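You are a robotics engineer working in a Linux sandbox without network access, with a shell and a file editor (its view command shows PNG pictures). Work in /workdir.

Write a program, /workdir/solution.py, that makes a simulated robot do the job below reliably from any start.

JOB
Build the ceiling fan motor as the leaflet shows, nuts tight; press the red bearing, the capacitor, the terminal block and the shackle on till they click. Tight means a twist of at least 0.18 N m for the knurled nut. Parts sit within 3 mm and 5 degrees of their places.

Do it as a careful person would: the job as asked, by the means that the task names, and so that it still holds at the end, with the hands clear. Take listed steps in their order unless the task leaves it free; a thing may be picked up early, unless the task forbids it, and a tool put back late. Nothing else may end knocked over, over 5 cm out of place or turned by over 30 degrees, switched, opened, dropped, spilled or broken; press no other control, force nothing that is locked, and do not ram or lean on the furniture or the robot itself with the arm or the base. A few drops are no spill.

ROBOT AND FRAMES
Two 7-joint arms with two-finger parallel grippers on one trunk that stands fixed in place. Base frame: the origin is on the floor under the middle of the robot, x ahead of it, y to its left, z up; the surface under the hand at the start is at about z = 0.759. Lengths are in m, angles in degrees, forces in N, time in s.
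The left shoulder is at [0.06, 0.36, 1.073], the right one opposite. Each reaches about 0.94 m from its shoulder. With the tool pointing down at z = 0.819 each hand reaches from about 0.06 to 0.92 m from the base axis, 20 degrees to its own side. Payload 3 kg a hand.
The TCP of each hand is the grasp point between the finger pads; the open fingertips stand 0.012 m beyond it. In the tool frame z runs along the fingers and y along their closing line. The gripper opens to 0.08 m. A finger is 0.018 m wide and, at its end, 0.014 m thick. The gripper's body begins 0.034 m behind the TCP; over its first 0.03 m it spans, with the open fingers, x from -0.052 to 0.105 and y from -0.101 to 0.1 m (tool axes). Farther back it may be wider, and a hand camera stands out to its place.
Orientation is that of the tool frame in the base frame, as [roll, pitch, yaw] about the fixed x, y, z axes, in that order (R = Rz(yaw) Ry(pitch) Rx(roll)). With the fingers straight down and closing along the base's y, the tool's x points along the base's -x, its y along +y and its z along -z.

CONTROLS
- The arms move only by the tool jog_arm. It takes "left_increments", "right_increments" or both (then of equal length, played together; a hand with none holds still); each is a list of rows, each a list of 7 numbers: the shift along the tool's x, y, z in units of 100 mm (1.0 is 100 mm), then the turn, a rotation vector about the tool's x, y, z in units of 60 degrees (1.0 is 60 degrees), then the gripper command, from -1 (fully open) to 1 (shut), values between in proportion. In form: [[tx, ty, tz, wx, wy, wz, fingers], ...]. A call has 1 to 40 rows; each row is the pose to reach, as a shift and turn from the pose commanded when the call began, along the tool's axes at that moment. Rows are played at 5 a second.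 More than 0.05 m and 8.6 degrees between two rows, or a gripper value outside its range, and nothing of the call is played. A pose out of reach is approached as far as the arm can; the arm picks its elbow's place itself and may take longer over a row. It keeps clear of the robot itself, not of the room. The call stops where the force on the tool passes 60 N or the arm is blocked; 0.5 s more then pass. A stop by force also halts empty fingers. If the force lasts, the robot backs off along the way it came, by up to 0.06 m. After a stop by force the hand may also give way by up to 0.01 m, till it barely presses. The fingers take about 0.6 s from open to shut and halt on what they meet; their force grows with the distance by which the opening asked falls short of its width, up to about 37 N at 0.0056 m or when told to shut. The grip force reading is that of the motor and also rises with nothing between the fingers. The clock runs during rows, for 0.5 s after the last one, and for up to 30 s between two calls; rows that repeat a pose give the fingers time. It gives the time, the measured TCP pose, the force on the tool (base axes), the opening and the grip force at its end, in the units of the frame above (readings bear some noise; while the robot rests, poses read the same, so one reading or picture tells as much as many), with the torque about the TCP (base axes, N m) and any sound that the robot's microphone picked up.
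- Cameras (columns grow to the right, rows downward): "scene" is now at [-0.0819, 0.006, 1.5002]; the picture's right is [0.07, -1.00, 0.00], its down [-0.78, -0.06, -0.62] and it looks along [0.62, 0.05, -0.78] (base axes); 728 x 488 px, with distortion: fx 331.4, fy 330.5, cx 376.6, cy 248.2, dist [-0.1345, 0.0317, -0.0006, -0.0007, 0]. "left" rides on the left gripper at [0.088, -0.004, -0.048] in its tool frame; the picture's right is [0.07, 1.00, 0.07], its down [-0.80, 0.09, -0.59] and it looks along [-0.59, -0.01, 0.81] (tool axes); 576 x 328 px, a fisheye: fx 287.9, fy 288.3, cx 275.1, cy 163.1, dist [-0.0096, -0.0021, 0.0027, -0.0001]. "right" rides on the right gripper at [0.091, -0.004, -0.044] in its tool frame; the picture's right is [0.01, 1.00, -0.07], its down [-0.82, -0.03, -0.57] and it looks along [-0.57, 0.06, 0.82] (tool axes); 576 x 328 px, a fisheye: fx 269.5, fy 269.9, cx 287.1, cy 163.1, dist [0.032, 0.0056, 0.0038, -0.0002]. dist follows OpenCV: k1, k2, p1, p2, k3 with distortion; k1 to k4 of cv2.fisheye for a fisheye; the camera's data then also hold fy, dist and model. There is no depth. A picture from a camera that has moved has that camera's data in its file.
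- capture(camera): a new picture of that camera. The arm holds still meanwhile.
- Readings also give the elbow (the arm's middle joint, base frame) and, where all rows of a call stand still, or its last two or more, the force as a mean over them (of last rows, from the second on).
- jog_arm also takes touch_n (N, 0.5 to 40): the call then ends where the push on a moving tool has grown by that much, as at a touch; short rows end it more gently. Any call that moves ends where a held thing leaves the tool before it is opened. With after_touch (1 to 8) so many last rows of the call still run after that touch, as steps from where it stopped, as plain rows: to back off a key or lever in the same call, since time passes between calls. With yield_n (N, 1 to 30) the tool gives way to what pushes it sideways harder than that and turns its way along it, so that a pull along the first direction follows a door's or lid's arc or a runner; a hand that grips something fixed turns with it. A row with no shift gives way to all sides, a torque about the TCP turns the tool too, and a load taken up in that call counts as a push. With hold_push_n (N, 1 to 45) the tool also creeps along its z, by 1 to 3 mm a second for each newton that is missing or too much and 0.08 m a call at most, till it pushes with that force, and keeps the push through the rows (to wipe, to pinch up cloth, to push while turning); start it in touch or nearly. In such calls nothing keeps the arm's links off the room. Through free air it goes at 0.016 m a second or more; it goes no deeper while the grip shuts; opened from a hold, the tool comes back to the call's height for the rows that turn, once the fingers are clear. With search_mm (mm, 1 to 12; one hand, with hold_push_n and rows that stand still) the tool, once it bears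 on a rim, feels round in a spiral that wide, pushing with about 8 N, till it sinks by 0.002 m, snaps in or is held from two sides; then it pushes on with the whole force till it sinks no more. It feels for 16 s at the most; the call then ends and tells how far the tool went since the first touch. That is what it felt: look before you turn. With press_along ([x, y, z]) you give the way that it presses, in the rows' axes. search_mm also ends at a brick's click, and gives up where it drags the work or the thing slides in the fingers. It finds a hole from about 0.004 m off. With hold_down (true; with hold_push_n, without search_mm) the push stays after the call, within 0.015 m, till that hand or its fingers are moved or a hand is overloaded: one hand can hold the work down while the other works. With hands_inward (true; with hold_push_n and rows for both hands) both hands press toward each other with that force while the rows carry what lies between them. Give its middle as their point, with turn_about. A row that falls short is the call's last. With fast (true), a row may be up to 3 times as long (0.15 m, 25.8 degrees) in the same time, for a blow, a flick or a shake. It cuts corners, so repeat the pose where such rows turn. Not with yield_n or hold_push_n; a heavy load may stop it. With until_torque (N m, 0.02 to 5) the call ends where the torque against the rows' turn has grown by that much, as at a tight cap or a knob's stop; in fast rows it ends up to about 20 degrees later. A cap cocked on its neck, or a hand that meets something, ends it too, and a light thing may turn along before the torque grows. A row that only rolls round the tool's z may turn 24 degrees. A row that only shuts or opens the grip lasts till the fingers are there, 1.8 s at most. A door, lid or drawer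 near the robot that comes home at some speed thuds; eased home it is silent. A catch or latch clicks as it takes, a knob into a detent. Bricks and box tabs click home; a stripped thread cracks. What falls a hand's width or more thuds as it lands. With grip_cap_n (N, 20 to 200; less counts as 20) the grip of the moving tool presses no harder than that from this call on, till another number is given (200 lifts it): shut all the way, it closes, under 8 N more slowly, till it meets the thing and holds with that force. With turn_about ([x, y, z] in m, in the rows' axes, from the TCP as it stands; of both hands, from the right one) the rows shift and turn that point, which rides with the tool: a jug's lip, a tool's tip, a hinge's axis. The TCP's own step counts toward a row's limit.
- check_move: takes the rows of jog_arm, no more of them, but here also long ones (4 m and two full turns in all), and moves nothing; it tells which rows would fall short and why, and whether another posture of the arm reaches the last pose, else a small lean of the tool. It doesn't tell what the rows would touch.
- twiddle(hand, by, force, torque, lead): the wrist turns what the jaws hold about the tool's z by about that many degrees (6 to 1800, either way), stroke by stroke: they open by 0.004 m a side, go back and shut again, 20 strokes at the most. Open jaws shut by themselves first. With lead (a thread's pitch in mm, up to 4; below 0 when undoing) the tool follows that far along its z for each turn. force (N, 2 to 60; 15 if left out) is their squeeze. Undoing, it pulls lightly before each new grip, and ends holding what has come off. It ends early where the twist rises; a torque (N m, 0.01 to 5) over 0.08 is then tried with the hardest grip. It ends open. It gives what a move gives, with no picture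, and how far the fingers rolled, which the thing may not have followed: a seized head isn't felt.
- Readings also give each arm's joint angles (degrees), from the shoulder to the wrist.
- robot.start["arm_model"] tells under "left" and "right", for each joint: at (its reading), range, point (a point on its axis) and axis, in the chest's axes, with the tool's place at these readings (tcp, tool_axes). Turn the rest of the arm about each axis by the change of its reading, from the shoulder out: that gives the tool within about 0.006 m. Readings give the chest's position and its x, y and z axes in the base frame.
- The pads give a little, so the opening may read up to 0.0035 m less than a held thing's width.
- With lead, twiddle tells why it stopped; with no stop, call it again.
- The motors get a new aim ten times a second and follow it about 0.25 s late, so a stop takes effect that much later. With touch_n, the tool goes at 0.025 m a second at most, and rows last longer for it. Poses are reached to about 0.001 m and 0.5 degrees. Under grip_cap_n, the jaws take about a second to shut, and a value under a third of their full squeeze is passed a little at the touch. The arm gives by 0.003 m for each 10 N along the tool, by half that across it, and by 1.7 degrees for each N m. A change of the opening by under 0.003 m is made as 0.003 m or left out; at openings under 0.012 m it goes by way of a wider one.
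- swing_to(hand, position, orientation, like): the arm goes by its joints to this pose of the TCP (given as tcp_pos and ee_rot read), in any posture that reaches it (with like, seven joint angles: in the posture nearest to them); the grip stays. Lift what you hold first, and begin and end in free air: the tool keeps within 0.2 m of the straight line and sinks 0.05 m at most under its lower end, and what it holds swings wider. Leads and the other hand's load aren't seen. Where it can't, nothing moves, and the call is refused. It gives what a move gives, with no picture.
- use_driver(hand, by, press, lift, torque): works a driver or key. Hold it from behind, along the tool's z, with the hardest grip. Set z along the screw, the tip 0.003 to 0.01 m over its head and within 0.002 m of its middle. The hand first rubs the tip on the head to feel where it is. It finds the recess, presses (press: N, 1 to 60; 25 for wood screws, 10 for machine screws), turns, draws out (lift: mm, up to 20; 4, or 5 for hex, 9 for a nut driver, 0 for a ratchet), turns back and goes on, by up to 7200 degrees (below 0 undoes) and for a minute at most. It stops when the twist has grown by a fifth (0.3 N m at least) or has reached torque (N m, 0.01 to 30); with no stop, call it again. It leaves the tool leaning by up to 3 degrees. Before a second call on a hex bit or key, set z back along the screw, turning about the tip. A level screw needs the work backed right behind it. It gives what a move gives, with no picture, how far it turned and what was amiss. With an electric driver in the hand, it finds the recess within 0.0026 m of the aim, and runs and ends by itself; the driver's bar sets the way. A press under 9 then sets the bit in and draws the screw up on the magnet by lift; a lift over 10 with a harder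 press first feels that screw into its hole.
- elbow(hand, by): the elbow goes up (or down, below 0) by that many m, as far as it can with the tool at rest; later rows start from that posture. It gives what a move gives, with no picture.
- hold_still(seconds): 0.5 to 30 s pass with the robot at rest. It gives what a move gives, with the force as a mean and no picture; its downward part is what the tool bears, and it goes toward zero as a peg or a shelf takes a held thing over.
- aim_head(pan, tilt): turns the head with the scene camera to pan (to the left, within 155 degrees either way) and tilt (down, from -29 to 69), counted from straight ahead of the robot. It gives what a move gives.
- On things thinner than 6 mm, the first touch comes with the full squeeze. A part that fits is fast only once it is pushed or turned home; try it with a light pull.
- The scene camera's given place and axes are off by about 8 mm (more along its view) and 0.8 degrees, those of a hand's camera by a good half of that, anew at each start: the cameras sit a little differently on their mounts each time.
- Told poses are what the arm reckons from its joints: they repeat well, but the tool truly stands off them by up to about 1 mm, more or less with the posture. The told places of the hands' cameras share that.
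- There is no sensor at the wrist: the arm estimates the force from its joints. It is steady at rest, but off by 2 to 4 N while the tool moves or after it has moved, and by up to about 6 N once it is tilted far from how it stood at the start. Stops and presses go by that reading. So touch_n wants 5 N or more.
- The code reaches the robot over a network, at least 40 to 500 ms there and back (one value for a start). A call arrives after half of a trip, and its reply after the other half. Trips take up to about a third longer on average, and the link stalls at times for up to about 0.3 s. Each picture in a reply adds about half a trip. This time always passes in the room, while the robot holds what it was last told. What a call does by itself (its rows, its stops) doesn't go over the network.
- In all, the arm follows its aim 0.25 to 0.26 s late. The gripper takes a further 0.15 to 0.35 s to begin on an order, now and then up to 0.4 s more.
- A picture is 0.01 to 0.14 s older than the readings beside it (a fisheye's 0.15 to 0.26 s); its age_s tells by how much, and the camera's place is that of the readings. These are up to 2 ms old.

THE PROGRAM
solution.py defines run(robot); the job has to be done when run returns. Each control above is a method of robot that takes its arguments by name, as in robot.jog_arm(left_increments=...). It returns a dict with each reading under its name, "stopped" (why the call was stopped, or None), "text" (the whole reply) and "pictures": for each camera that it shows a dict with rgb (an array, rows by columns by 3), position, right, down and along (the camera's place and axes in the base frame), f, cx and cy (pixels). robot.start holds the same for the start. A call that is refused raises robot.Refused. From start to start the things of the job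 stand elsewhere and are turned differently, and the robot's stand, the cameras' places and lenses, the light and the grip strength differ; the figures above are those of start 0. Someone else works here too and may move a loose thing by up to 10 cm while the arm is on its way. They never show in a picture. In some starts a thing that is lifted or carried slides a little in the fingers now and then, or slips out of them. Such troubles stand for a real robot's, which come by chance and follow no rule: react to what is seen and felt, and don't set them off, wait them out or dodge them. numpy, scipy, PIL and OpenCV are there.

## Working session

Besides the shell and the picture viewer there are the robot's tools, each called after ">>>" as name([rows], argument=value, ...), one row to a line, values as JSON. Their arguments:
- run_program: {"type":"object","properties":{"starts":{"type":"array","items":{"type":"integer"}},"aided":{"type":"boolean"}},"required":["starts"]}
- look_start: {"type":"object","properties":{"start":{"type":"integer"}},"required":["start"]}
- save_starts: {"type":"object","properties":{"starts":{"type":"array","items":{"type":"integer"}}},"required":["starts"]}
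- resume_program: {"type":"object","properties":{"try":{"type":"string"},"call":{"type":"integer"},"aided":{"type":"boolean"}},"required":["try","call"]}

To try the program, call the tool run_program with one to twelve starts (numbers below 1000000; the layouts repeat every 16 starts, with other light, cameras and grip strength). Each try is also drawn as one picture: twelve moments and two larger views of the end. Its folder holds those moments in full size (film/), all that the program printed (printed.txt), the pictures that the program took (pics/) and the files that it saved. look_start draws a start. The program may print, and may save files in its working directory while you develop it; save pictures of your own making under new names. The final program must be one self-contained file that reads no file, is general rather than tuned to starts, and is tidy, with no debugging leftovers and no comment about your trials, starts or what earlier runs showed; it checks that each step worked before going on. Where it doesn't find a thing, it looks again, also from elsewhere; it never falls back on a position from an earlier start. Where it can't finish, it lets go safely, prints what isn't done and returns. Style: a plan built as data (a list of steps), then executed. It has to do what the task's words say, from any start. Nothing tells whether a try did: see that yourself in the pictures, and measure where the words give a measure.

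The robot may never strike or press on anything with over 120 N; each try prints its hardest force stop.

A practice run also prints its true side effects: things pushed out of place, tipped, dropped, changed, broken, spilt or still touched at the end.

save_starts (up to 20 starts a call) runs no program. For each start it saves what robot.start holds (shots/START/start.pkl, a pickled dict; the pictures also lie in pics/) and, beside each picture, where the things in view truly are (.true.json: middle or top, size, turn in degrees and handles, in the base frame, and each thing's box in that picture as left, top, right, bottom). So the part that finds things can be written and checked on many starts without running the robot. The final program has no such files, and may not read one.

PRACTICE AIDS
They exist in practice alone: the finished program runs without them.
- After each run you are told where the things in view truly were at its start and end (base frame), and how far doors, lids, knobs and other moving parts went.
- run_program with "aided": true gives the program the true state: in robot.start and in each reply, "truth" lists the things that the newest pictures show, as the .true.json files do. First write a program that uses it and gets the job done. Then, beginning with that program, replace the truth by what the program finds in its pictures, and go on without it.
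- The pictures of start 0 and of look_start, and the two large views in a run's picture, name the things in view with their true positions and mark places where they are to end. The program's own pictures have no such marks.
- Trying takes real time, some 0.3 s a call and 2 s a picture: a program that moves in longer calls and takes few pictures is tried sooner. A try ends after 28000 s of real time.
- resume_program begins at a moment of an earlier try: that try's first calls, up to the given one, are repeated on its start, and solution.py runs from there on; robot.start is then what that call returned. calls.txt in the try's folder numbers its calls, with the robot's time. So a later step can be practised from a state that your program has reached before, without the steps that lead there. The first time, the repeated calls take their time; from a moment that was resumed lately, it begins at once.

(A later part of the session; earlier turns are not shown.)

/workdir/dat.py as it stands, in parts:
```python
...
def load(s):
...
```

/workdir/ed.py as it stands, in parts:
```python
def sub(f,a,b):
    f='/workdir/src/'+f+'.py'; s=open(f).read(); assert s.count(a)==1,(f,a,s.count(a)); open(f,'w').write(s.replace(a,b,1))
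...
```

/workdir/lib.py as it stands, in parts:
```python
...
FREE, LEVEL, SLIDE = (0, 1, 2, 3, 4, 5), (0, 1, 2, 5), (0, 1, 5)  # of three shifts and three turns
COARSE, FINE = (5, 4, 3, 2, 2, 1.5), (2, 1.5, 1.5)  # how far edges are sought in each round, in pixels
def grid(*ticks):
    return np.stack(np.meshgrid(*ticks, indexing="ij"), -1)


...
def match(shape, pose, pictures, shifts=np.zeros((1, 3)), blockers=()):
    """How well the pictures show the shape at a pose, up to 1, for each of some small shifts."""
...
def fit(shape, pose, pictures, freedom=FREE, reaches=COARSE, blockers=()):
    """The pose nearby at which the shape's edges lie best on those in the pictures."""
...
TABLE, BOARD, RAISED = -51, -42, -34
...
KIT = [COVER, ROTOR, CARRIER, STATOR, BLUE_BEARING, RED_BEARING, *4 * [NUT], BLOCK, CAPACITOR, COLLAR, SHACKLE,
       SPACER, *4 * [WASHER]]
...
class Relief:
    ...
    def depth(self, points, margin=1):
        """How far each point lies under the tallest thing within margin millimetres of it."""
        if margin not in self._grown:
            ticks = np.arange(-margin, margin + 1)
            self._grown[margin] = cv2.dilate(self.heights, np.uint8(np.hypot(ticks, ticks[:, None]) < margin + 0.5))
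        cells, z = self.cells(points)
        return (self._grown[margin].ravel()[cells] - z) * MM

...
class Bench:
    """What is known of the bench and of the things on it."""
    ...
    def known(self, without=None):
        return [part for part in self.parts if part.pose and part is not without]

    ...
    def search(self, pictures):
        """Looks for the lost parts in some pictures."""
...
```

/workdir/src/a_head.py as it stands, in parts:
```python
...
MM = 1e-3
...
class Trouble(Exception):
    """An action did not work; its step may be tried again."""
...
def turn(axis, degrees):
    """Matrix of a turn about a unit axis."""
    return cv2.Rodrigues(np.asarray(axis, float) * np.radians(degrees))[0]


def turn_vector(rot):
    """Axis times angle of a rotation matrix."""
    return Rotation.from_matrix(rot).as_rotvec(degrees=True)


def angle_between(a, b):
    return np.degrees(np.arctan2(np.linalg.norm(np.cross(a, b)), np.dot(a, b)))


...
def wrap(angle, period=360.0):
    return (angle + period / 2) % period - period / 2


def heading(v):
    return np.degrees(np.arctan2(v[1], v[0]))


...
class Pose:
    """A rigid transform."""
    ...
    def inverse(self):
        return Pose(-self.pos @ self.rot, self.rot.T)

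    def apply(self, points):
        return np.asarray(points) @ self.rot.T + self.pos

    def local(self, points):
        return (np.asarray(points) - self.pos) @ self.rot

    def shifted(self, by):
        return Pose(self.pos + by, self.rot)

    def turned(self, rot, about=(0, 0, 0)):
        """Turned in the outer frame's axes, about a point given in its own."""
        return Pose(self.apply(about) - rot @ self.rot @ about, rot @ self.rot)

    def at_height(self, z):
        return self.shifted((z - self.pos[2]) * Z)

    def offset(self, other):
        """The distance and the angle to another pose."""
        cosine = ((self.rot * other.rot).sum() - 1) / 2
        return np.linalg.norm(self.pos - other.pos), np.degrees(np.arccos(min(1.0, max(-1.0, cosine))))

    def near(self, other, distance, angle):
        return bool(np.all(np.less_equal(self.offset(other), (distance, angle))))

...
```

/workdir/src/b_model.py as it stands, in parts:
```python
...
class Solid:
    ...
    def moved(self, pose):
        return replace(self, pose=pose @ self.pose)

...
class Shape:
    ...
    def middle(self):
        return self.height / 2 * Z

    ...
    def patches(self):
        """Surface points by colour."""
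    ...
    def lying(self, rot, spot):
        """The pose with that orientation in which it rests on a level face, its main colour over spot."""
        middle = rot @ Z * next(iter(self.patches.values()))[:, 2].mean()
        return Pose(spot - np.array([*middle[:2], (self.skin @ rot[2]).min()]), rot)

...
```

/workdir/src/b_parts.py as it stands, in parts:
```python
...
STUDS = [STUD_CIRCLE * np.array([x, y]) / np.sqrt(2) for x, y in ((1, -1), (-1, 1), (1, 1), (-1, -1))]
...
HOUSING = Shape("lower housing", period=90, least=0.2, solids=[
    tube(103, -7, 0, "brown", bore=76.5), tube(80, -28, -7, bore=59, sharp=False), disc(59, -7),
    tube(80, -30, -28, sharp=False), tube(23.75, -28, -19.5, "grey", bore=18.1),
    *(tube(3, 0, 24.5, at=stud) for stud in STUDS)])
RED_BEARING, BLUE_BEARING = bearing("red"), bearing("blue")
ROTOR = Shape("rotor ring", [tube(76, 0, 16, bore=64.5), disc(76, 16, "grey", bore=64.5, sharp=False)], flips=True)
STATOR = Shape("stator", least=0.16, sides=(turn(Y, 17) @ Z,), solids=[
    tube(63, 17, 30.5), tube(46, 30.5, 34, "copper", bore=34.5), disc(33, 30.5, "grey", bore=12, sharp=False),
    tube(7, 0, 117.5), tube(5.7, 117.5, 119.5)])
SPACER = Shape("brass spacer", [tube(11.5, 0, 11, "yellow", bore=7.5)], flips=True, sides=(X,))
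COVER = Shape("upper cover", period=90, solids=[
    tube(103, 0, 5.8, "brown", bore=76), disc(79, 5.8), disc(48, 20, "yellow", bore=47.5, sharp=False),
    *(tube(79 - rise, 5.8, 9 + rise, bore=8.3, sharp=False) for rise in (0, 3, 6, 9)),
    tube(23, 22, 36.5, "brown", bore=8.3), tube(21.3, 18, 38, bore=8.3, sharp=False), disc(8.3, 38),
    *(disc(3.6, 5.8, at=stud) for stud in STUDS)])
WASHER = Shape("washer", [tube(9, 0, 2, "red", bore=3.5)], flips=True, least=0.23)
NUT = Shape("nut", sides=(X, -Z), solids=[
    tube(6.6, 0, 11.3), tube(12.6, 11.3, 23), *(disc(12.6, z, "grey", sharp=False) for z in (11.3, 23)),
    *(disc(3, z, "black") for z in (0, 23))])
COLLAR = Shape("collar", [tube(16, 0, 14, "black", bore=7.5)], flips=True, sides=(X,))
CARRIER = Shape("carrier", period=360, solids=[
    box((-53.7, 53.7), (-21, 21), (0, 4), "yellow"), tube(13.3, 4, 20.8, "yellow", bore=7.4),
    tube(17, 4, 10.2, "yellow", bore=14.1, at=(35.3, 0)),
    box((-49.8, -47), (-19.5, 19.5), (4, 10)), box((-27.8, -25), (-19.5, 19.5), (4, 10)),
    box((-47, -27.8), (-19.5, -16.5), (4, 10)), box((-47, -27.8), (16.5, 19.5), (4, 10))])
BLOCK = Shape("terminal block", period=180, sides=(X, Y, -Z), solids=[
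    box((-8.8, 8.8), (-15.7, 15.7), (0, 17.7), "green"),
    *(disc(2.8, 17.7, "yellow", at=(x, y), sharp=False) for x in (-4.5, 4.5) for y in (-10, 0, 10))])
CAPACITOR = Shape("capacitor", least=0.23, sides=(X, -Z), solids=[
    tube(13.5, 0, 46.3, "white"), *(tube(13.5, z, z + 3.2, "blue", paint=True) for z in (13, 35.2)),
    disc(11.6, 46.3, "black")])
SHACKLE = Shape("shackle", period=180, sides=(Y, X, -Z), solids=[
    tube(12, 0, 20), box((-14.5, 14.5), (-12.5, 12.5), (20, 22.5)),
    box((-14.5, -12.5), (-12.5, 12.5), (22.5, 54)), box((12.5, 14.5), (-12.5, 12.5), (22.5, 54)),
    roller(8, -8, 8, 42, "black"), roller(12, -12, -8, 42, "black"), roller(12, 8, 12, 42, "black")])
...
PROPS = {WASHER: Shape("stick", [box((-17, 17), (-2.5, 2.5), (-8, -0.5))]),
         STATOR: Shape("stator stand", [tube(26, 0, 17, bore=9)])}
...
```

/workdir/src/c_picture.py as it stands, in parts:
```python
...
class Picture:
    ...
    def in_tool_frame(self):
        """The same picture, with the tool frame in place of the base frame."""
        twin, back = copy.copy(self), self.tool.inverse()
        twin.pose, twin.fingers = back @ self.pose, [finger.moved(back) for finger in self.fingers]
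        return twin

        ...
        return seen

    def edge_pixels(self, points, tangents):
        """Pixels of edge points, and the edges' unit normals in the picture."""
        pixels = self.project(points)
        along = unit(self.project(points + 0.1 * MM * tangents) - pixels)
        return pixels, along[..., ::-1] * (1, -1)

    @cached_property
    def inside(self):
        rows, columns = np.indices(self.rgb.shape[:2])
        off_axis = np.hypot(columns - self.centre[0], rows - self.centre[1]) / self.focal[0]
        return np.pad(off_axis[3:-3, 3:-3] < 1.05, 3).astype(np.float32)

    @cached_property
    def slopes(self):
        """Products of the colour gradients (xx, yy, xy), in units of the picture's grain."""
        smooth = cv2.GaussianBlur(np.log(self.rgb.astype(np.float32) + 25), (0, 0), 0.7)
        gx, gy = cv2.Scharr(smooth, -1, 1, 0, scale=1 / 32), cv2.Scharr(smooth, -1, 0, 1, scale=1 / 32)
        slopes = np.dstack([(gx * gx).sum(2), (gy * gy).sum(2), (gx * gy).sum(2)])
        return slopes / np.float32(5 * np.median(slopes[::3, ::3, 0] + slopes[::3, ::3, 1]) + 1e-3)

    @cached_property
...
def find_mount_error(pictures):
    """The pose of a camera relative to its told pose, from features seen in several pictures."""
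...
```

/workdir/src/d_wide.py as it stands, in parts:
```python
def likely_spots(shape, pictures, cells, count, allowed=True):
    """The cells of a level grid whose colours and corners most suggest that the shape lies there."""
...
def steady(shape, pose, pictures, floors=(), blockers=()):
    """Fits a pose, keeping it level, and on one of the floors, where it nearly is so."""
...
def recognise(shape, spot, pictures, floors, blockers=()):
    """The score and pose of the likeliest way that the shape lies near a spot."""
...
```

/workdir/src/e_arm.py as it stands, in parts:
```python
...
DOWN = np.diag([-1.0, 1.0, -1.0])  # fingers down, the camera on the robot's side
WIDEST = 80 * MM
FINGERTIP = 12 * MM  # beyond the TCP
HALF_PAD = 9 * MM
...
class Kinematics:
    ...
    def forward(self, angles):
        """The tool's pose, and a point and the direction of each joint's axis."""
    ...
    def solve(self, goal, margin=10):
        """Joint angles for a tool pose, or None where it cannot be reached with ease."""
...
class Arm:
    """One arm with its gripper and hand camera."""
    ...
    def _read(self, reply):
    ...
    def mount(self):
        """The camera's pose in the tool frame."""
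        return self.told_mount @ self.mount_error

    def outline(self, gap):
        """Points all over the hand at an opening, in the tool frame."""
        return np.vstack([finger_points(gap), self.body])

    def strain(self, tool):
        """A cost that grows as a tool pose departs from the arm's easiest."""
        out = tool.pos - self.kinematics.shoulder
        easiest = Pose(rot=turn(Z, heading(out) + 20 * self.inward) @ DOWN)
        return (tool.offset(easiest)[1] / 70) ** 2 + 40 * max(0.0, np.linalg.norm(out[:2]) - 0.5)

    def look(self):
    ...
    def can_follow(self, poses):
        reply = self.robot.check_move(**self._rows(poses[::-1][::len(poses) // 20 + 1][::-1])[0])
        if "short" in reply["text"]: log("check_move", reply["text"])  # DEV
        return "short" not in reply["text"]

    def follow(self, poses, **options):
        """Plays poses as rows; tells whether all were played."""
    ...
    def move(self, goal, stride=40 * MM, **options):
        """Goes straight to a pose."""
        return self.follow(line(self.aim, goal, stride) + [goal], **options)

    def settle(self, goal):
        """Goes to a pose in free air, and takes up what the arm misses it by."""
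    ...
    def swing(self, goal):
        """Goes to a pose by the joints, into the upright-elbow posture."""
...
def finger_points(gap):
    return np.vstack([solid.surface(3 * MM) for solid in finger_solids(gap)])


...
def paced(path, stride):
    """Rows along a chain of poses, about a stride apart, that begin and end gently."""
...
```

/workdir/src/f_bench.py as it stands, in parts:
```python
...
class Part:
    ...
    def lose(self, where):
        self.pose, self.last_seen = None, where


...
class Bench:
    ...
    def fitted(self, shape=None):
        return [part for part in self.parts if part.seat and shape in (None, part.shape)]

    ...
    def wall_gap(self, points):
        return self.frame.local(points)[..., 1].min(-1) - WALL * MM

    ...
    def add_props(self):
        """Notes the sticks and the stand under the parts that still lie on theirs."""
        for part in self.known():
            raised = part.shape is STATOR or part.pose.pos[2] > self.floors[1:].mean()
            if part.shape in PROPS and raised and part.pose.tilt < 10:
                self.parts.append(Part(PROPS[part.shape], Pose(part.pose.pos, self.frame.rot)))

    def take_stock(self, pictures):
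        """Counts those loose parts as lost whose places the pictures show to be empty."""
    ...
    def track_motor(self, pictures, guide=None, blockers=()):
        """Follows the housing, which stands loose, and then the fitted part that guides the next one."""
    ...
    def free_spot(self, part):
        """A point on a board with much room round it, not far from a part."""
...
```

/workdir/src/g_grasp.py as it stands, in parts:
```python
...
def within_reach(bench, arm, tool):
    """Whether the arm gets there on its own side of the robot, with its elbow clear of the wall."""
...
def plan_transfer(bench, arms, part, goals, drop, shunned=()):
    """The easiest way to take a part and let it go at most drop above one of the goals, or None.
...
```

```bash
cd /workdir && cat > src/h_shop.py <<'E'
# ------------------------------------------------------------------------- moving and looking

# Views of the housing for calibrating a camera: yaw toward the other arm, tilt and distance.
CALIBRATION_VIEWS = ((0, 0, 0.30), (0, 30, 0.22), (-55, 0, 0.19), (0, 0, 0.17),
                     (60, 25, 0.21), (110, 0, 0.18), (170, 0, 0.20), (120, 25, 0.26))
# Points of the bench frame to look at for a view of the whole bench, and to wait at.
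SURVEY_POINTS = ((-0.06, -0.03), (-0.06, -0.18), (0.1, -0.2), (0.1, -0.35), (-0.06, -0.33), (-0.06, -0.48), (0.1, -0.5),
                 (-0.06, 0.5), (0.04, 0.43), (-0.06, 0.36), (-0.06, 0.22), (0.05, 0.22), (0.05, 0.1), (-0.06, 0.08))
PARKING = {"right": (0.1, -0.38, 0.2), "left": (0.06, 0.46, 0.2)}


class Workshop:
    """The two arms at the bench. One arm works at a time while the other waits aside."""

    def __init__(self, robot):
        self.robot = robot
        self.arms = [Arm(robot, "right"), Arm(robot, "left")]
        self.bench = Bench(Pose((0.5, 0.0, 0.81)))  # straight ahead, until the housing has been seen
        self.working = None
        self.motor_seen_by = None

    def arm_for(self, point):
        return self.arms[int(self.bench.frame.local(point)[1] > 0.02)]

    def engage(self, arm):
        """Makes an arm the working one, and parks the other."""
        if self.working not in (None, arm):
            self.park(self.working)
        self.working = arm

    def park(self, arm):
        self.travel(arm, Pose(self.bench.frame.apply(PARKING[arm.side]), DOWN))

    def route(self, arm, goal, points, airspace):
        """Poses from the arm's own to goal that carry the points low over everything in the way."""
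        first, last = (arm.kinematics.solve(pose, margin=-10) for pose in (arm.aim, goal))
        if last is None:
            raise Trouble("a pose is out of reach")
        first = arm.angles if first is None else first
        count = int(np.abs((last - first) * (2, 2, 2, 2, 1, 1, 0.5)).max() / 1.5) + 3
        path = [arm.aim, *(arm.kinematics.forward(angles)[0] for angles in np.linspace(first, last, count)[1:-1]), goal]
        to_end = np.minimum(np.arange(count), np.arange(count)[::-1])
        shy = [max(0.0, min(4 * k, 20) * MM - self.bench.wall_gap(pose.apply(points))) for k, pose in zip(to_end, path)]
        path = [pose.shifted(by * self.bench.frame.rot[:, 1]) for pose, by in zip(path, shy)]
        heights = np.array([pose.pos[2] + airspace.depth(pose.apply(points), 12).max() + 12 * MM for pose in path])
        heights = np.maximum(heights, np.linspace(arm.aim.pos[2], goal.pos[2], count))
        heights = grey_dilation(heights, structure=-12 * MM * np.maximum(np.abs(np.arange(-20, 21)) - 1, 0), mode="nearest")
        heights = np.minimum(np.maximum.accumulate(heights), np.maximum.accumulate(heights[::-1])[::-1])
        return [arm.aim, *(pose.at_height(z) for pose, z in zip(path, heights)), goal]

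    def travel(self, arm, goal, hold=None):
        """Moves a hand, empty or with what it holds, to a pose anywhere over the bench."""
        self.engage(arm)
        arm.aim = arm.pose
        points = np.vstack([arm.outline(arm.opening), finger_points(round(arm.gap, 3))])
        if hold:
            points = np.vstack([points, hold.pose.apply(hold.part.shape.skin)])
        path = self.route(arm, goal, points, self.bench.airspace(without=hold and hold.part))
        rows = paced(path, 22 * MM if hold else 48 * MM)
        if not arm.can_follow(rows):
            rows = self.swing_over(arm, goal, max(pose.pos[2] for pose in path) + 0.06)
        if not arm.follow(rows):
            raise Trouble(f"the {arm.side} arm did not get through ({arm.stopped})")

    def swing_over(self, arm, goal, height):
        """Goes to high above goal by the joints, and gives the rows that lead down to it."""
        height = max(height, self.bench.frame.pos[2] + 0.17)
        arm.move(arm.aim.at_height(height), 25 * MM)
        arm.swing(goal.at_height(height))
        return paced([arm.aim, goal], 22 * MM)

    def view_pose(self, arm, point, yaw, tilt, distance):
        """The tool's pose at which its camera looks straight at a point."""
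        rot = self.bench.frame.rot @ turn(Z, yaw) @ turn(Y, tilt) @ DOWN
        return Pose(point - rot @ arm.mount.apply(distance * Z), rot)

    def views(self, arm, point, distance, count=2, subject=None):
        """Pictures of a point from different sides, from which nothing stands before it."""
        bench, pictures, choices = self.bench, [], []
        airspace, others = bench.airspace(), bench.relief(without=subject)
        for yaw, tilt, extra in itertools.product(range(-180, 180, 20), (0, 15, 30), (0, 0.03, 0.07, 0.12)):
            tool = self.view_pose(arm, point, yaw, tilt, distance + extra)
            hand, sight = tool.apply(arm.outline(WIDEST)), np.linspace(point, (tool @ arm.mount).pos, 60)[6:]
            if airspace.depth(hand, 12).max() < -15 * MM and bench.wall_gap(hand) > 25 * MM:
                hidden = others.depth(sight, 6).max() > 0
                choices.append((arm.strain(tool) + 150 * extra + 8 * hidden + 0.03 * abs(tilt - 15 * (count == 1)), tool))
        arm.opening = WIDEST
        while len(pictures) < count:
            choices.sort(key=lambda choice: choice[0] + 0.01 * choice[1].offset(arm.aim)[1])
            fresh = (tool for _, tool in choices
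                     if all(angle_between((tool @ arm.mount).axis, p.pose.axis) > 35 for p in pictures))
            tool = next((tool for tool in fresh if within_reach(bench, arm, tool)), None)
            if tool is None:
                raise Trouble("there is no free view")
            self.travel(arm, tool)
            pictures.append(arm.look())
        return pictures

    def find_housing(self, pictures, floors):
        """The housing's pose in some pictures, or None."""
        cells = grid(np.arange(0.25, 0.8, 3 * MM), np.arange(-0.3, 0.3, 3 * MM), [np.mean(floors)])[:, :, 0]
        finds = [recognise(HOUSING, spot, pictures, floors) for spot in likely_spots(HOUSING, pictures, cells, 2)]
        score, pose = max(finds, key=lambda find: find[0], default=(0, None))
        log("housing", score)  # DEV
        if score < HOUSING.least:
            return None
        pose = steady(HOUSING, pose, pictures)
        return Pose(pose.pos, turn(Z, wrap(pose.yaw, 90)))

    def get_bearings(self):
        """Finds the housing, which sets the bench frame, and calibrates both cameras over it."""
        right, left = self.arms
        self.park(right)
        for aside in (0.0, 0.12, -0.12):
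            self.travel(left, self.view_pose(left, self.bench.frame.pos + aside * Y, 0, 10, 0.3))
            frame = self.find_housing([left.look()], self.bench.frame.pos[2] + np.array([-40, -30, -20]) * MM)
            if frame:
                break
        for arm in (left, right):
            if not frame:
                raise Trouble("the lower housing is not to be seen")
            self.bench, pictures = Bench(frame), []
            for yaw, tilt, distance in CALIBRATION_VIEWS:
                tool = self.view_pose(arm, frame.pos, yaw * arm.inward, tilt, distance)
                if within_reach(self.bench, arm, tool):
                    self.travel(arm, tool)
                    pictures.append(arm.look())
            arm.mount_error = find_mount_error(pictures)
            for picture in pictures:
                picture.pose = picture.told @ arm.mount_error
            frame = self.find_housing(pictures, frame.pos[2] + np.arange(-46, -13, 4) * MM)
        if not frame:
            raise Trouble("the lower housing is not to be seen")
        self.bench = Bench(frame)

    def survey(self):
        """Pictures of the whole bench."""
        points = self.bench.frame.apply([(*point, BOARD * MM) for point in SURVEY_POINTS])
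        return [self.views(self.arm_for(point), point, 0.26, count=1)[0] for point in points]

    def seek(self, part):
        """Looks for a lost part: where it was last, all over the bench, then on top of other parts."""
        pictures = []
        if part.last_seen is not None:
            below = np.array([*part.last_seen[:2], self.bench.floors[2]])
            pictures = self.views(self.arm_for(below), below, 0.24, count=3)
            self.bench.take_stock(pictures)
            self.bench.search(pictures)
        if not part.pose:
            pictures += self.survey()
            self.bench.take_stock(pictures)
            self.bench.search(pictures)
        if not part.pose:
            self.bench.search(pictures, on_parts=True)
        if not part.pose:
            raise Trouble(f"the {part.shape.name} is not to be seen")

    def examine(self, part):
        """Gets the exact pose of a loose part from close pictures, and gives these."""
        for _ in range(3):
            if not part.pose:
                self.seek(part)
            shape, blockers = part.shape, self.bench.blockers(part.middle, part)
            pictures = self.views(self.arm_for(part.middle), part.middle, 0.12 + 0.8 * shape.radius, subject=part)
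            score, pose = reconsider(shape, part.pose, pictures, self.bench.floors, blockers)
            log("examine", shape.name, score, pose.apply(shape.middle), "tilt", pose.tilt, "yaw", pose.yaw, "change", pose.apply(shape.middle) - part.middle)  # DEV
            if score > shape.least:
                part.pose = pose
                self.bench.take_stock(pictures)
            else:
                part.lose(part.middle)
            self.bench.search(pictures)
            if part.pose is pose:
                return pictures
        raise Trouble(f"the {part.shape.name} is not where it seemed to be")

    def watch_motor(self, arm, point, guide=None):
        """Takes close pictures of a point on the motor, and follows the motor in them."""
        pictures = self.views(arm, point, 0.15)
        if not self.bench.track_motor(pictures, guide):
            raise Trouble("the motor is not where it was")
        self.motor_seen_by = arm
        return pictures


E
cat >> src/d_wide.py <<'E'
def reconsider(shape, pose, pictures, floors, blockers=()):
    """The score and pose of a part that is known roughly, with all other ways it could lie there tried again."""
    spot = np.array([*pose.apply(shape.landmark)[:2], pose.apply(shape.skin)[:, 2].min()])
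    pose = steady(shape, pose, pictures, floors, blockers)
    return max((match(shape, pose, pictures, blockers=blockers)[0], pose),
               recognise(shape, spot, pictures, floors, blockers), key=lambda f: f[0])


E
python - <<'E'
from ed import *
sub('b_model',"middle = rot @ Z * next(iter(self.patches.values()))[:, 2].mean()\n        return Pose(spot - np.array([*middle[:2],","return Pose(spot - np.array([*(rot @ self.landmark)[:2],")
sub('b_model',"its main colour over spot","its landmark over spot")
sub('b_model','''    @cached_property
    def spins(self):''','''    @cached_property
    def landmark(self):
        """The middle of its main colour."""
        return next(iter(self.patches.values()))[:, 2].mean() * Z

    @cached_property
    def spins(self):''')
E
cat > src/i_hold.py <<'E'
# ------------------------------------------------------------------------- taking and carrying

LIGHT_TOUCH, FIRM_TOUCH = 7, 22  # newtons


class Hold:
    """A part in the fingers. pose is the part's pose in the tool frame."""

    def __init__(self, shop, part, transfer):
        self.shop, self.part, self.arm, self.grasp = shop, part, transfer.arm, transfer.grasp
        self.opening = transfer.opening
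        self.pose = self.grasp.tool.inverse()
        self.looks = self.origin = None

    def take(self, pictures):
        """Goes over the part, makes sure that it is still there, and grips it."""
        shop, arm, part, grasp = self.shop, self.arm, self.part, self.grasp
        tool, arm.opening = part.pose @ grasp.tool, self.opening
        above = (shop.bench.relief().depth(tool.apply(finger_points(0)), 6).max() + 8 * MM) * Z
        shop.travel(arm, tool.shifted(above))
        picture, blockers = arm.look(), shop.bench.blockers(part.middle, part)
        own = [p for p in (*pictures, picture) if np.array_equal(p.focal, picture.focal)]
        pose = fit(part.shape, part.pose, own, SLIDE, COARSE[2:], blockers)
        score = match(part.shape, fit(part.shape, pose, [picture], SLIDE, FINE, blockers), [picture], blockers=blockers)[0]
        log("hover", score, pose.pos - part.pose.pos, pose.yaw - part.pose.yaw, fit(part.shape, pose, [picture], SLIDE, FINE, blockers).pos - pose.pos)  # DEV
        if score < 0.4 * part.shape.least:
            raise Trouble(f"the {part.shape.name} has moved")
        part.pose, tool = pose, pose @ grasp.tool
        arm.settle(tool.shifted(above))
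        if grasp.grounded:
            arm.move(tool.shifted(-3 * MM * Z), 1 * MM, touch_n=LIGHT_TOUCH)
        elif arm.move(tool, 3 * MM, touch_n=LIGHT_TOUCH):
            arm.settle(tool)
        arrived = arm.pose.near(tool, 2 * MM, 2)
        if arrived:
            arm.grip(0)
        log("gripped", arrived, arm.gap / MM, grasp.width / MM, arm.pose.pos - tool.pos)  # DEV
        if not (arrived and self.firm):
            arm.grip(self.opening)
            arm.move(tool.shifted(above), 10 * MM)
            raise Trouble(f"the fingers missed the {part.shape.name}")
        self.origin, self.looks = part.pose, self._appearance(arm.look(), self.pose)[1]
        part.lose(part.middle)

    @property
    def firm(self):
        return -4 * MM < self.arm.gap - self.grasp.width < 2.5 * MM

    @property
    def where(self):
        """The part's pose in the base frame."""
        return self.arm.pose @ self.pose

    def tool_for(self, pose):
        return pose @ self.pose.inverse()

    def _appearance(self, picture, pose, reach=0):
        """The score and the pose in the tool frame at which the part appears between the pads."""
        pictures, ticks = [picture.in_tool_frame()], np.arange(-reach, reach + 0.5, 0.5) * MM
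        shifts = grid(ticks, [0], ticks).reshape(-1, 3)
        scores = match(self.part.shape, pose, pictures, shifts) - 5 * np.linalg.norm(shifts, axis=1)
        pose = fit(self.part.shape, pose.shifted(shifts[scores.argmax()]), pictures, PINCHED)
        score = match(self.part.shape, pose, pictures)[0]
        log("in hand", score, pose.apply(self.part.shape.middle) - self.pose.apply(self.part.shape.middle), turn_vector(pose.rot @ self.pose.rot.T)[1])  # DEV
        return score, pose

    def check(self, picture):
        """Takes note if a picture shows that the part has slid in the fingers."""
        score, looks = self._appearance(picture, self.looks, reach=7)
        unmoved = match(self.part.shape, self.looks, [picture.in_tool_frame()])[0]
        log("unmoved", unmoved)  # DEV
        if score > 1.2 * unmoved + 0.02:
            self.pose, self.looks = looks @ self.looks.inverse() @ self.pose, looks
            log("SLID")  # DEV

    def carry(self, pose):
        """Lifts the part gently and brings it to a pose."""
        if self.arm.move(self.arm.aim.shifted(8 * MM * Z), 3 * MM) and self.firm:
            self.shop.travel(self.arm, self.tool_for(pose), self)
        if not self.firm:
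            raise Trouble(f"the {self.part.shape.name} slipped out")

    def lower(self, pose, touch=LIGHT_TOUCH, stride=2 * MM):
        """Moves the part to a pose until it meets something; gives how far above the pose it then is."""
        self.arm.move(self.tool_for(pose), stride, touch_n=touch)
        log("lower", touch, self.where.pos - pose.pos, "F", self.arm.force * MM, self.arm.heard)  # DEV
        return (self.where.pos - pose.pos)[2]

    def let_go(self):
        """Takes the push off, opens, and draws the fingers up clear of the part."""
        arm = self.arm
        arm.move(arm.pose.shifted(0.3 * MM * Z), 2 * MM)
        self.part.pose = self.where
        arm.grip(self.grasp.width + 7 * MM)
        arm.move(arm.aim.shifted(20 * MM * Z), 7 * MM)

    def put_down(self, pose):
        self.carry(pose.shifted(12 * MM * Z))
        self.lower(pose.shifted(-2 * MM * Z))
        self.let_go()

    def give_back(self):
        """After a failure, puts the part back where it lay, or notes where it fell."""
        try:
            if self.origin and not self.part.pose and self.firm:
                self.put_down(self.origin)
        finally:
            if not self.part.pose:
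                self.part.lose(self.where.pos)


E
sed -i 's/^FREE, LEVEL, SLIDE = .*/FREE, LEVEL, SLIDE, PINCHED = (0, 1, 2, 3, 4, 5), (0, 1, 2, 5), (0, 1, 5), (0, 2, 4)  # of 3 shifts and 3 turns/' src/d_vision.py
cat > src/j_steps.py <<'E'
# ------------------------------------------------------------------------- the kinds of step

HARDEST_PRESS = 50  # newtons


@dataclass
class Survey:
    """Finds the bench and the parts on it."""
    name: str

    def do(self, shop):
        shop.get_bearings()
        shop.bench.search(shop.survey())
        shop.bench.add_props()


@dataclass
class Fit:
    """Puts one part in its place.

    seat: its place in the housing's frame.
    guide: the fitted part that it goes into or onto.
    lead: how far above its seat it first meets the guide, in millimetres.
    drop: from how far above its seat it may be let go, in millimetres.
    press_gap: the opening with which the fingertips can press on it, in millimetres.
    clicks: whether it has to be pressed until it clicks.
    """
    name: str
    shape: Shape
    seat: Pose
    guide: Shape
    lead: float
    drop: float
    press_gap: float = None
    clicks: bool = False
    part: Part = None
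    clicked: bool = False
    shunned: list = field(default_factory=list)

    def do(self, shop):
        self.part = self.part or self.choose_part(shop.bench)
        if not self.on_guide(shop.bench):
            self.fetch(shop)
            self.inspect(shop)
        if self.on_guide(shop.bench) and not self.is_home(shop.bench):
            self.press(shop)
            self.inspect(shop)
        if not self.is_home(shop.bench):
            raise Trouble(f"the {self.shape.name} is not home")
        self.part.seat = self.seat

    def choose_part(self, bench):
        """Of like parts, the one with the most room round it."""
        def room(part):
            others = [p for p in bench.known(without=part) if p.shape in (HOUSING, *KIT)]
            return min(np.linalg.norm(p.middle - part.middle) - p.shape.radius for p in others) if part.pose else -1

        return max((part for part in bench.parts if part.shape is self.shape and not part.seat), key=room)

    def place(self, bench):
        """The seat in the base frame, going by where the guide was last seen."""
        guide = bench.fitted(self.guide)[0]
        pose = guide.pose @ guide.seat.inverse() @ self.seat
        return Pose(pose.apply(self.lead * MM * Z), turn(Z, pose.yaw)).at_height(bench.frame.pos[2] + self.seat.pos[2])

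    def error(self, bench):
        """The part's pose in its seat's frame."""
        return self.place(bench).inverse() @ self.part.pose

    def on_guide(self, bench):
        """Whether the part is so placed that a press may bring it home."""
        if not self.part.pose or self.press_gap is None:
            return False
        error = self.error(bench)
        return np.linalg.norm(error.pos[:2]) < 2 * MM and error.tilt < 6 and error.pos[2] < (self.lead + 0.5) * MM

    def is_home(self, bench):
        return bool(self.part.pose) and self.clicked >= self.clicks and self.error(bench).near(Pose(), 2 * MM, 3.5)

    def fetch(self, shop):
        """Takes the part and puts it onto its guide, by way of the board if it has to be turned over."""
        bench, part = shop.bench, self.part
        for _ in range(3):
            pictures = shop.examine(part)
            direct = plan_transfer(bench, shop.arms, part, [self.place(bench)], self.drop * MM, self.shunned)
            transfer = direct or self.plan_turning(shop)
            if direct and shop.motor_seen_by is not transfer.arm:
                shop.watch_motor(transfer.arm, self.place(bench).apply(self.lead * MM * Z), self.guide)
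            self.shunned.append(part.pose @ transfer.grasp.tool)
            hold = Hold(shop, part, transfer)
            try:
                hold.take(pictures)
                if direct:
                    return self.insert(shop, hold, transfer.spin)
                hold.put_down(transfer.goal @ transfer.spin)
            finally:
                hold.give_back()
        raise Trouble(f"the {self.shape.name} would not come to lie right")

    def plan_turning(self, shop):
        """A transfer to a free spot that leaves the part upright, or else on its side with its top ahead."""
        spot = shop.bench.free_spot(self.part)
        for rot in (np.eye(3), turn(Y, 90) @ turn(Z, 90)):
            goals = [self.shape.lying(turn(Z, yaw) @ rot, spot) for yaw in (0, 45, -45)]
            transfer = plan_transfer(shop.bench, shop.arms, self.part, goals, 3 * MM, self.shunned)
            if transfer:
                return transfer
        raise Trouble(f"there is no way to grip the {self.shape.name}")

    def insert(self, shop, hold, spin):
        """Brings the held part over its guide, looks once more, feels it in and lets it go."""
        bench, arm, lead, drop = shop.bench, hold.arm, self.lead * MM, self.drop * MM
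        hold.carry((self.place(bench) @ spin).shifted((lead + 12 * MM) * Z))
        picture = arm.look()
        hold.check(picture)
        bench.track_motor([picture], self.guide, [solid.moved(hold.where) for solid in self.shape.body])
        seat, arm.heard = self.place(bench) @ spin, ""
        arm.settle(hold.tool_for(seat.shifted((lead + 4 * MM) * Z)))
        short = hold.lower(seat)
        if short > max(drop, lead - 1.2 * MM):
            arm.follow([arm.aim] * 2, hold_push_n=12, search_mm=4, press_along=(-arm.aim.rot[2]).tolist())
            seat = Pose(hold.where.pos, seat.rot).at_height(seat.pos[2])
            short = hold.where.pos[2] - seat.pos[2]
            log("searched", hold.where.pos - self.place(bench).pos, arm.reply["text"].splitlines()[0], arm.stopped)  # DEV
        if short > drop:
            short = hold.lower(seat, FIRM_TOUCH)
        if short > drop + 1 * MM or not hold.firm:
            raise Trouble(f"the {self.shape.name} did not go in")
        hold.let_go()
        self.clicked = "snap" in arm.heard

    def inspect(self, shop):
        """Sees how far along its guide the part has got; counts it as lost if it is not there."""
        bench, part, seat = shop.bench, self.part, self.place(shop.bench)
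        pictures = shop.views(shop.working, seat.apply(self.shape.middle), 0.13 + 0.6 * self.shape.radius, subject=part)
        blockers, ticks = bench.blockers(seat.pos, part), np.arange(-2, 3) * MM
        shifts, finds = grid(ticks, ticks, ticks).reshape(-1, 3), []
        for rise in np.arange(0, self.lead + 5, 5) * MM:
            scores = match(self.shape, seat.shifted(rise * Z), pictures, shifts, blockers)
            finds.append((scores.max(), seat.shifted(rise * Z + shifts[scores.argmax()])))
        part.pose = steady(self.shape, max(finds, key=lambda find: find[0])[1], pictures, blockers=blockers)
        score = match(self.shape, part.pose, pictures, blockers=blockers)[0]
        log("inspect", score, self.error(bench).pos, "tilt", part.pose.tilt, "yaw", self.error(bench).yaw)  # DEV
        if score < 0.7 * self.shape.least:
            part.lose(seat.pos)
        part.seat = self.seat if part.pose and self.error(bench).near(Pose(), 3 * MM, 3) else None
        if bench.track_motor(pictures, self.shape if part.seat else None):
            shop.motor_seen_by = shop.working
        part.seat = None

    def pressing_pose(self, shop):
        """An arm and a tool pose at which the fingertips lie on top of the part when it is home."""
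        bench, seat, choices = shop.bench, self.place(shop.bench), []
        relief, top = bench.relief(without=self.part), seat.apply(self.shape.height * Z)
        for arm, yaw, tilt in itertools.product(shop.arms, range(90, 450, 180 if self.shape is SHACKLE else 15), (0, 50)):
            rot = seat.rot @ turn(Z, yaw) @ turn(Y, tilt) @ DOWN
            tool = Pose(top - rot @ (-HALF_PAD * np.sign(tilt), 0, FINGERTIP), rot)
            if relief.depth(tool.apply(arm.outline(self.press_gap * MM + 6 * MM)), 3).max() < 0:
                choices.append((arm.strain(tool) + tilt + 10 * (arm is not shop.working), arm, tool))
        for _, arm, tool in sorted(choices, key=lambda choice: choice[0]):
            if within_reach(bench, arm, tool):
                return arm, tool
        raise Trouble(f"there is no room to press the {self.shape.name}")

    def press(self, shop):
        """Presses the part down with the fingertips, harder and harder until it is home."""
        arm, tool = self.pressing_pose(shop)
        start = tool.shifted((self.error(shop.bench).pos[2] + 12 * MM) * Z)
        arm.opening, arm.heard = self.press_gap * MM, ""
        clear = max(0.0, shop.bench.relief().depth(start.apply(finger_points(0)), 3).max() + 5 * MM)
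        shop.travel(arm, start.shifted(clear * Z))
        arm.settle(start.shifted(clear * Z))
        unloaded = arm.force[2]
        arm.move(tool.shifted(-3 * MM * Z), 3 * MM, touch_n=15)
        for _ in range(60):
            push, short = arm.force[2] - unloaded, arm.pose.pos[2] - tool.pos[2]
            self.clicked |= "snap" in arm.heard
            log("  press", push, short / MM, arm.heard)  # DEV
            if push > HARDEST_PRESS or (self.clicked if self.clicks else push > 15 and short < 1 * MM):
                break
            arm.move(arm.aim.shifted(-1.5 * MM * Z))
        arm.move(start, 5 * MM)


@dataclass
class Tighten:
    """Runs the nuts down crosswise, so that the cover stays level, and then turns each one tight.

    run: how far the nuts have to go down, in millimetres, at one turn for each.
    twist: the torque at which a nut counts as tight, in newton metres.
    """
    name: str
    run: float
    twist: float
    turned: dict = field(default_factory=dict)

    STROKE, OPEN = 100, 34 * MM

    def do(self, shop):
        nuts = shop.bench.fitted(NUT)
        for goal, nut in itertools.product((360 * self.run - 290, 360 * self.run), nuts):
            if self.turned.setdefault(nut, 0) < goal:
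                self.run_down(shop, nut, goal)
        for nut in 2 * nuts:
            self.turn_tight(shop, nut)

    def tool_on(self, shop, nut, angle):
        """The tool's pose on a nut, that many degrees into a stroke, with the camera facing the shaft."""
        stud = shop.bench.housing.pose @ nut.seat
        sunk = min((self.turned[nut] + max(angle, 0)) / 360, self.run) * MM
        rot = turn(Z, heading(shop.bench.housing.pose.pos - stud.pos) + self.STROKE / 2 - angle) @ DOWN
        return Pose(stud.pos + (22.5 * MM - sunk) * Z, rot)

    def reach_round(self, shop, nut):
        """Brings open fingers round a nut; gives the arm."""
        tool = self.tool_on(shop, nut, 0)
        arm = shop.arm_for(tool.pos)
        arm.opening = self.OPEN
        shop.travel(arm, tool.shifted(45 * MM * Z))
        if not shop.bench.track_motor([arm.look()]):
            shop.watch_motor(arm, tool.pos)
            raise Trouble("the motor has moved")
        tool = self.tool_on(shop, nut, 0)
        arm.move(tool.shifted(18 * MM * Z), 15 * MM)
        if not arm.move(tool, 4 * MM, touch_n=LIGHT_TOUCH):
            raise Trouble("the fingers do not get round a nut")
        arm.settle(tool)
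        return arm

    def sweep(self, shop, arm, nut, angles):
        if not arm.follow([self.tool_on(shop, nut, angle) for angle in angles]):
            arm.grip(self.OPEN)
            raise Trouble(f"turning a nut was stopped ({arm.stopped})")

    def grip(self, arm):
        arm.grip(0)
        if abs(arm.gap - 2 * NUT.radius) > 3.5 * MM:
            arm.grip(self.OPEN)
            raise Trouble("the fingers missed a nut")

    def go_back(self, shop, arm, nut, angle):
        """Opens after a stroke and turns back to its start."""
        arm.grip(self.OPEN)
        self.turned[nut] += angle
        arm.follow(line(arm.aim, self.tool_on(shop, nut, 0), 10 * MM, swing=20))

    def run_down(self, shop, nut, goal):
        arm = self.reach_round(shop, nut)
        while self.turned[nut] < goal:
            self.grip(arm)
            self.sweep(shop, arm, nut, range(20, self.STROKE + 1, 20))
            tz = arm.torque[2]  # DEV
            self.go_back(shop, arm, nut, self.STROKE)
        log("run down", self.turned[nut], tz)  # DEV

    def turn_tight(self, shop, nut):
        """Turns a nut in short steps until it resists with the twist asked."""
        arm = self.reach_round(shop, nut)
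        for _ in range(8):
            self.sweep(shop, arm, nut, [10])
            idle = arm.torque[2]
            self.grip(arm)
            tz = []  # DEV
            for angle in range(18, self.STROKE + 1, 8):
                self.sweep(shop, arm, nut, [angle])
                tz.append(round(float(arm.torque[2] - idle), 2))  # DEV
                if arm.torque[2] - idle > self.twist:
                    log("tight", self.turned[nut] + angle - 10, idle, tz, arm.heard)  # DEV
                    return self.go_back(shop, arm, nut, angle - 10)
            log("  loose", idle, tz)  # DEV
            self.go_back(shop, arm, nut, angle - 10)
        raise Trouble("a nut does not get tight")


E
cat > src/m_plan.py <<'E'
# ------------------------------------------------------------------------- the plan

def seat_at(z, xy=(0, 0), yaw=0):
    """A place in the housing's frame, given in millimetres."""
    return Pose(np.array([*xy, z]) * MM, turn(Z, yaw))


def make_plan():
    """The leaflet's steps, in its order."""
    return [
        Survey("find the parts"),
        Fit("press in the red bearing", RED_BEARING, seat_at(-23.7), HOUSING, 4.5, 2.5, press_gap=0, clicks=True),
        Fit("lay in the rotor ring", ROTOR, seat_at(-7), HOUSING, 7, 6),
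        Fit("stand the stator in the bearing", STATOR, seat_at(-23.4), RED_BEARING, 9.7, 3),
        Fit("slide on the brass spacer", SPACER, seat_at(7), STATOR, 89, 60, press_gap=18),
        Fit("slide on the blue bearing", BLUE_BEARING, seat_at(18), STATOR, 78, 60, press_gap=18),
        Fit("put on the upper cover", COVER, seat_at(2), STATOR, 94, 32),
        *(Fit(f"put on washer {k + 1}", WASHER, seat_at(8, stud), HOUSING, 16.5, 12, press_gap=10)
          for k, stud in enumerate(STUDS)),
        *(Fit(f"put on nut {k + 1}", NUT, seat_at(15.8, stud), HOUSING, 8.7, 4) for k, stud in enumerate(STUDS)),
        Tighten("tighten the nuts", run=5.8, twist=0.3),
        Fit("slide on the collar", COLLAR, seat_at(40), STATOR, 56, 35, press_gap=18),
        Fit("slide on the carrier", CARRIER, seat_at(54, yaw=-90), STATOR, 42, 20, press_gap=18),
        Fit("press on the terminal block", BLOCK, seat_at(58, (0, 37.4), -90), CARRIER, 6, 3.5, press_gap=0, clicks=True),
        Fit("press on the capacitor", CAPACITOR, seat_at(58, (0, -35.3)), CARRIER, 6.2, 3.5, press_gap=0, clicks=True),
        Fit("press on the shackle", SHACKLE, seat_at(78, yaw=-90), STATOR, 18, 12, press_gap=12, clicks=True),
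    ]


def attempt(step, shop, tries=6):
    """Does a step, trying again after a failure; tells whether it is done."""
    for _ in range(tries):
        try:
            step.do(shop)
            return True
        except (Trouble, shop.robot.Refused) as trouble:
            print(f"{step.name}: {trouble}")
            log_trouble(step, trouble)  # DEV
    return False


def clear_hands(shop):
    """Opens both hands and moves them aside."""
    for arm in sorted(shop.arms, key=lambda arm: arm is not shop.working):
        try:
            arm.grip(max(arm.opening, arm.gap + 7 * MM))
            shop.park(arm)
        except (Trouble, shop.robot.Refused) as trouble:
            print(f"The {arm.side} hand could not be parked: {trouble}")


def run(robot):
    shop, plan = Workshop(robot), make_plan()
    shop, plan = restore(shop, plan)  # DEV
    while plan and attempt(plan[0], shop):
        plan.pop(0)
        checkpoint(shop, plan)  # DEV
    clear_hands(shop)
    print("Not done: " + "; ".join(step.name for step in plan) if plan else "The motor is built.")
    summary(shop)  # DEV
E
cat > src/dev.py <<'E'


import os, pickle, time, sys, io, traceback
LOG = []
STATE = dict(calls=0, t=0, pics=0, notes=[], sounds=[], maxf=0)
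CONF = dict(resume=None, stop=None)
def log(*a):
    def f(v):
        if isinstance(v, np.ndarray): return "(" + " ".join("%.1f" % x for x in v.ravel() * 1000) + ")"
        if isinstance(v, (float, np.floating)): return "%.2f" % v
        return str(v)
    line = "%4d %4.0f p%d " % (STATE["calls"], STATE["t"], STATE["pics"]) + " ".join(f(v) for v in a)
    if a[0] in ("SLID", "searched", "missing", "check_move", "motor not seen", "NOTE"): STATE["notes"].append(str(STATE["calls"]) + ":" + " ".join(f(v) for v in a)[:40])
    if os.getcwd() != "/workdir":
        with open("log.txt", "a") as o: o.write(line + "\n")
    elif os.environ.get("V"): print(line)
def log_reply(arm):
    r = arm.reply; STATE["t"] = r["t"]; STATE["maxf"] = max(STATE["maxf"], np.linalg.norm(arm.force))
    h = [l for l in r["text"].splitlines() if "heard" in l]
    if h: STATE["sounds"].append("%d:%s" % (STATE["calls"], h[0][7:30])); log("  ~", h)
    if arm.stopped and "touch" not in arm.stopped: log("  stopped", arm.stopped, arm.pose.pos, arm.force * MM)
def log_picture(arm, picture, data):
    STATE["pics"] += 1
    os.makedirs("p", exist_ok=True)
    d = {k: v for k, v in data.items() if k != "rgb"}
    pickle.dump((d, (arm.mount_error.pos, arm.mount_error.rot), (arm.pose.pos, arm.pose.rot), arm.gap, picture.white, arm.side, STATE["calls"], cv2.imencode(".jpg", picture.rgb, [1, 97, cv2.IMWRITE_JPEG_SAMPLING_FACTOR, 0x111111])[1].tobytes()), open("p/%d.pkl" % STATE["pics"], "wb"))
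def log_trouble(step, trouble):
    log("TROUBLE", step.name, trouble, [f.name for f in traceback.extract_tb(trouble.__traceback__)])
SHAPES = {s.name: s for s in (HOUSING, *KIT, *PROPS.values())}
CLASSES = {k: v for k, v in list(globals().items()) if isinstance(v, type) and v.__module__ == Pose.__module__}
class P_(pickle.Pickler):
    def persistent_id(self, o):
        if isinstance(o, Shape): return ("s", o.name)
        if isinstance(o, type) and CLASSES.get(o.__name__) is o: return ("c", o.__name__)
        if o is STATE.get("robot", 0): return ("r", 0)
class U_(pickle.Unpickler):
    def persistent_load(self, i): return SHAPES[i[1]] if i[0] == "s" else CLASSES[i[1]] if i[0] == "c" else STATE.get("robot")
def checkpoint(shop, plan):
    n = len(make_plan()) - len(plan)
    log("==== done", n, make_plan()[n - 1].name, "q", [a.angles.round().astype(int).tolist() for a in shop.arms])
    with open("ck%d.pkl" % n, "wb") as o: P_(o).dump((shop, STATE["calls"]))
    if CONF["stop"] == n: del plan[:]
def restore(shop, plan):
    if CONF["resume"]:
        name, n = CONF["resume"]
        shop, calls = U_(open("/workdir/runs/%s/ck%d.pkl" % (name, n), "rb")).load()
        STATE["calls"] += calls
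        for a in shop.arms: a._read(STATE["robot"].start)
        return shop, plan[n:]
    return shop, plan
def summary(shop):
    log("END", [(p.shape.name, (p.middle * 1000).round(1).tolist()) for p in shop.bench.fitted()][:1])
    print("sounds", *STATE["sounds"], "| notes", STATE["notes"][:12], "| maxF %.0f pics %d cpu %.0f" % (STATE["maxf"], STATE["pics"], time.process_time()))
class Counting:
    def __init__(self, robot): self._r = robot
    def __getattr__(self, k):
        v = getattr(self._r, k)
        if k in ("start", "Refused"): return v
        def call(*a, **kw):
            STATE["calls"] += 1
            return v(*a, **kw)
        return call
_run = run
def run(robot):
    STATE["robot"] = Counting(robot)
    _run(STATE["robot"])
E
cat > build.sh <<'E'
cd /workdir; cat src/a_head.py src/b_model.py src/b_parts.py src/c_picture.py src/d_*.py src/e_arm.py src/[f-m]_*.py > all.py; cat all.py src/dev.py > lib.py; grep -v '# DEV' all.py > final.py
E
cat > d.sh <<'E'
# usage: d.sh [stop] [run n]   (dev build; with run n prints the call to resume from)
cd /workdir; ./build.sh; cp lib.py solution.py
echo "CONF['stop']=${1:-None}" >> solution.py
if [ -n "$2" ]; then echo "CONF['resume']=('$2',$3)" >> solution.py; grep "==== done $3 " runs/$2/log.txt | cut -c1-60; fi
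E
chmod +x d.sh; ./d.sh 7; python -c "import solution"
```

```text
(no output)
```

>>> run_program(starts=[0])

```text
start 0: the program ran to its end; ended at 38 s after 44 calls; force stops 0; side effects: none; picture: runs/024_start0/film.png
truly, at the start (base frame, m): rotor ring middle [0.569, -0.259, 0.776], turned -96.0 degrees; rewound stator middle [0.555, -0.429, 0.828], turned -96.0 degrees; brass spacer middle [0.443, -0.31, 0.773], turned -96.0 degrees; blue sealed bearing middle [0.449, -0.255, 0.773], turned -96.0 degrees; upper motor cover middle [0.51, 0.423, 0.787], turned -36.0 degrees; red fibre washer middle [0.567, 0.161, 0.777], turned 171.0 degrees; red fibre washer middle [0.557, 0.118, 0.777], turned -160.0 degrees; red fibre washer middle [0.52, 0.168, 0.777], turned 171.0 degrees; red fibre washer middle [0.51, 0.12, 0.777], turned -15.0 degrees; black nylon collar middle [0.357, -0.503, 0.771], turned -64.0 degrees; capacitor carrier middle [0.377, -0.243, 0.786], turned -96.0 degrees; red sealed bearing middle [0.455, -0.195, 0.773], turned -96.0 degrees; knurled nut middle [0.409, 0.229, 0.779], turned 176.0 degrees; knurled nut middle [0.355, 0.126, 0.779], turned 67.0 degrees; knurled nut middle [0.367, 0.192, 0.779], turned -47.0 degrees; knurled nut middle [0.368, 0.151, 0.779], turned -144.0 degrees
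truly, at the end (base frame, m): rotor ring middle [0.569, -0.259, 0.776], turned -96.0 degrees; rewound stator middle [0.555, -0.429, 0.828], turned -96.0 degrees; brass spacer middle [0.443, -0.31, 0.773], turned -96.0 degrees; blue sealed bearing middle [0.449, -0.255, 0.773], turned -96.0 degrees; upper motor cover middle [0.51, 0.423, 0.787], turned -36.0 degrees; red fibre washer middle [0.567, 0.161, 0.777], turned 171.0 degrees; red fibre washer middle [0.557, 0.118, 0.777], turned -160.0 degrees; red fibre washer middle [0.52, 0.168, 0.777], turned 171.0 degrees; red fibre washer middle [0.51, 0.12, 0.777], turned -15.0 degrees; black nylon collar middle [0.357, -0.503, 0.771], turned -64.0 degrees; capacitor carrier middle [0.377, -0.243, 0.786], turned -96.0 degrees; red sealed bearing middle [0.455, -0.195, 0.773], turned -96.0 degrees; knurled nut middle [0.409, 0.229, 0.779], turned 176.0 degrees; knurled nut middle [0.355, 0.126, 0.779], turned 67.0 degrees; knurled nut middle [0.367, 0.192, 0.779], turned -47.0 degrees; knurled nut middle [0.368, 0.151, 0.779], turned -144.0 degrees
find the parts: a pose is out of reach
find the parts: a pose is out of reach
find the parts: a pose is out of reach
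find the parts: a pose is out of reach
find the parts: a pose is out of reach
find the parts: a pose is out of reach
Not done: find the parts; press in the red bearing; lay in the rotor ring; stand the stator in the bearing; slide on the brass spacer; slide on the blue bearing; put on the upper cover; put on washer 1; put on washer 2; put on washer 3; put on washer 4; put on nut 1; put on nut 2; put on nut 3; put on nut 4; tighten the nuts; slide on the collar; slide on the carrier; press on the terminal block; press on the capacitor; press on the shackle
sounds | notes [] | maxF 2 pics 2 cpu 2
```

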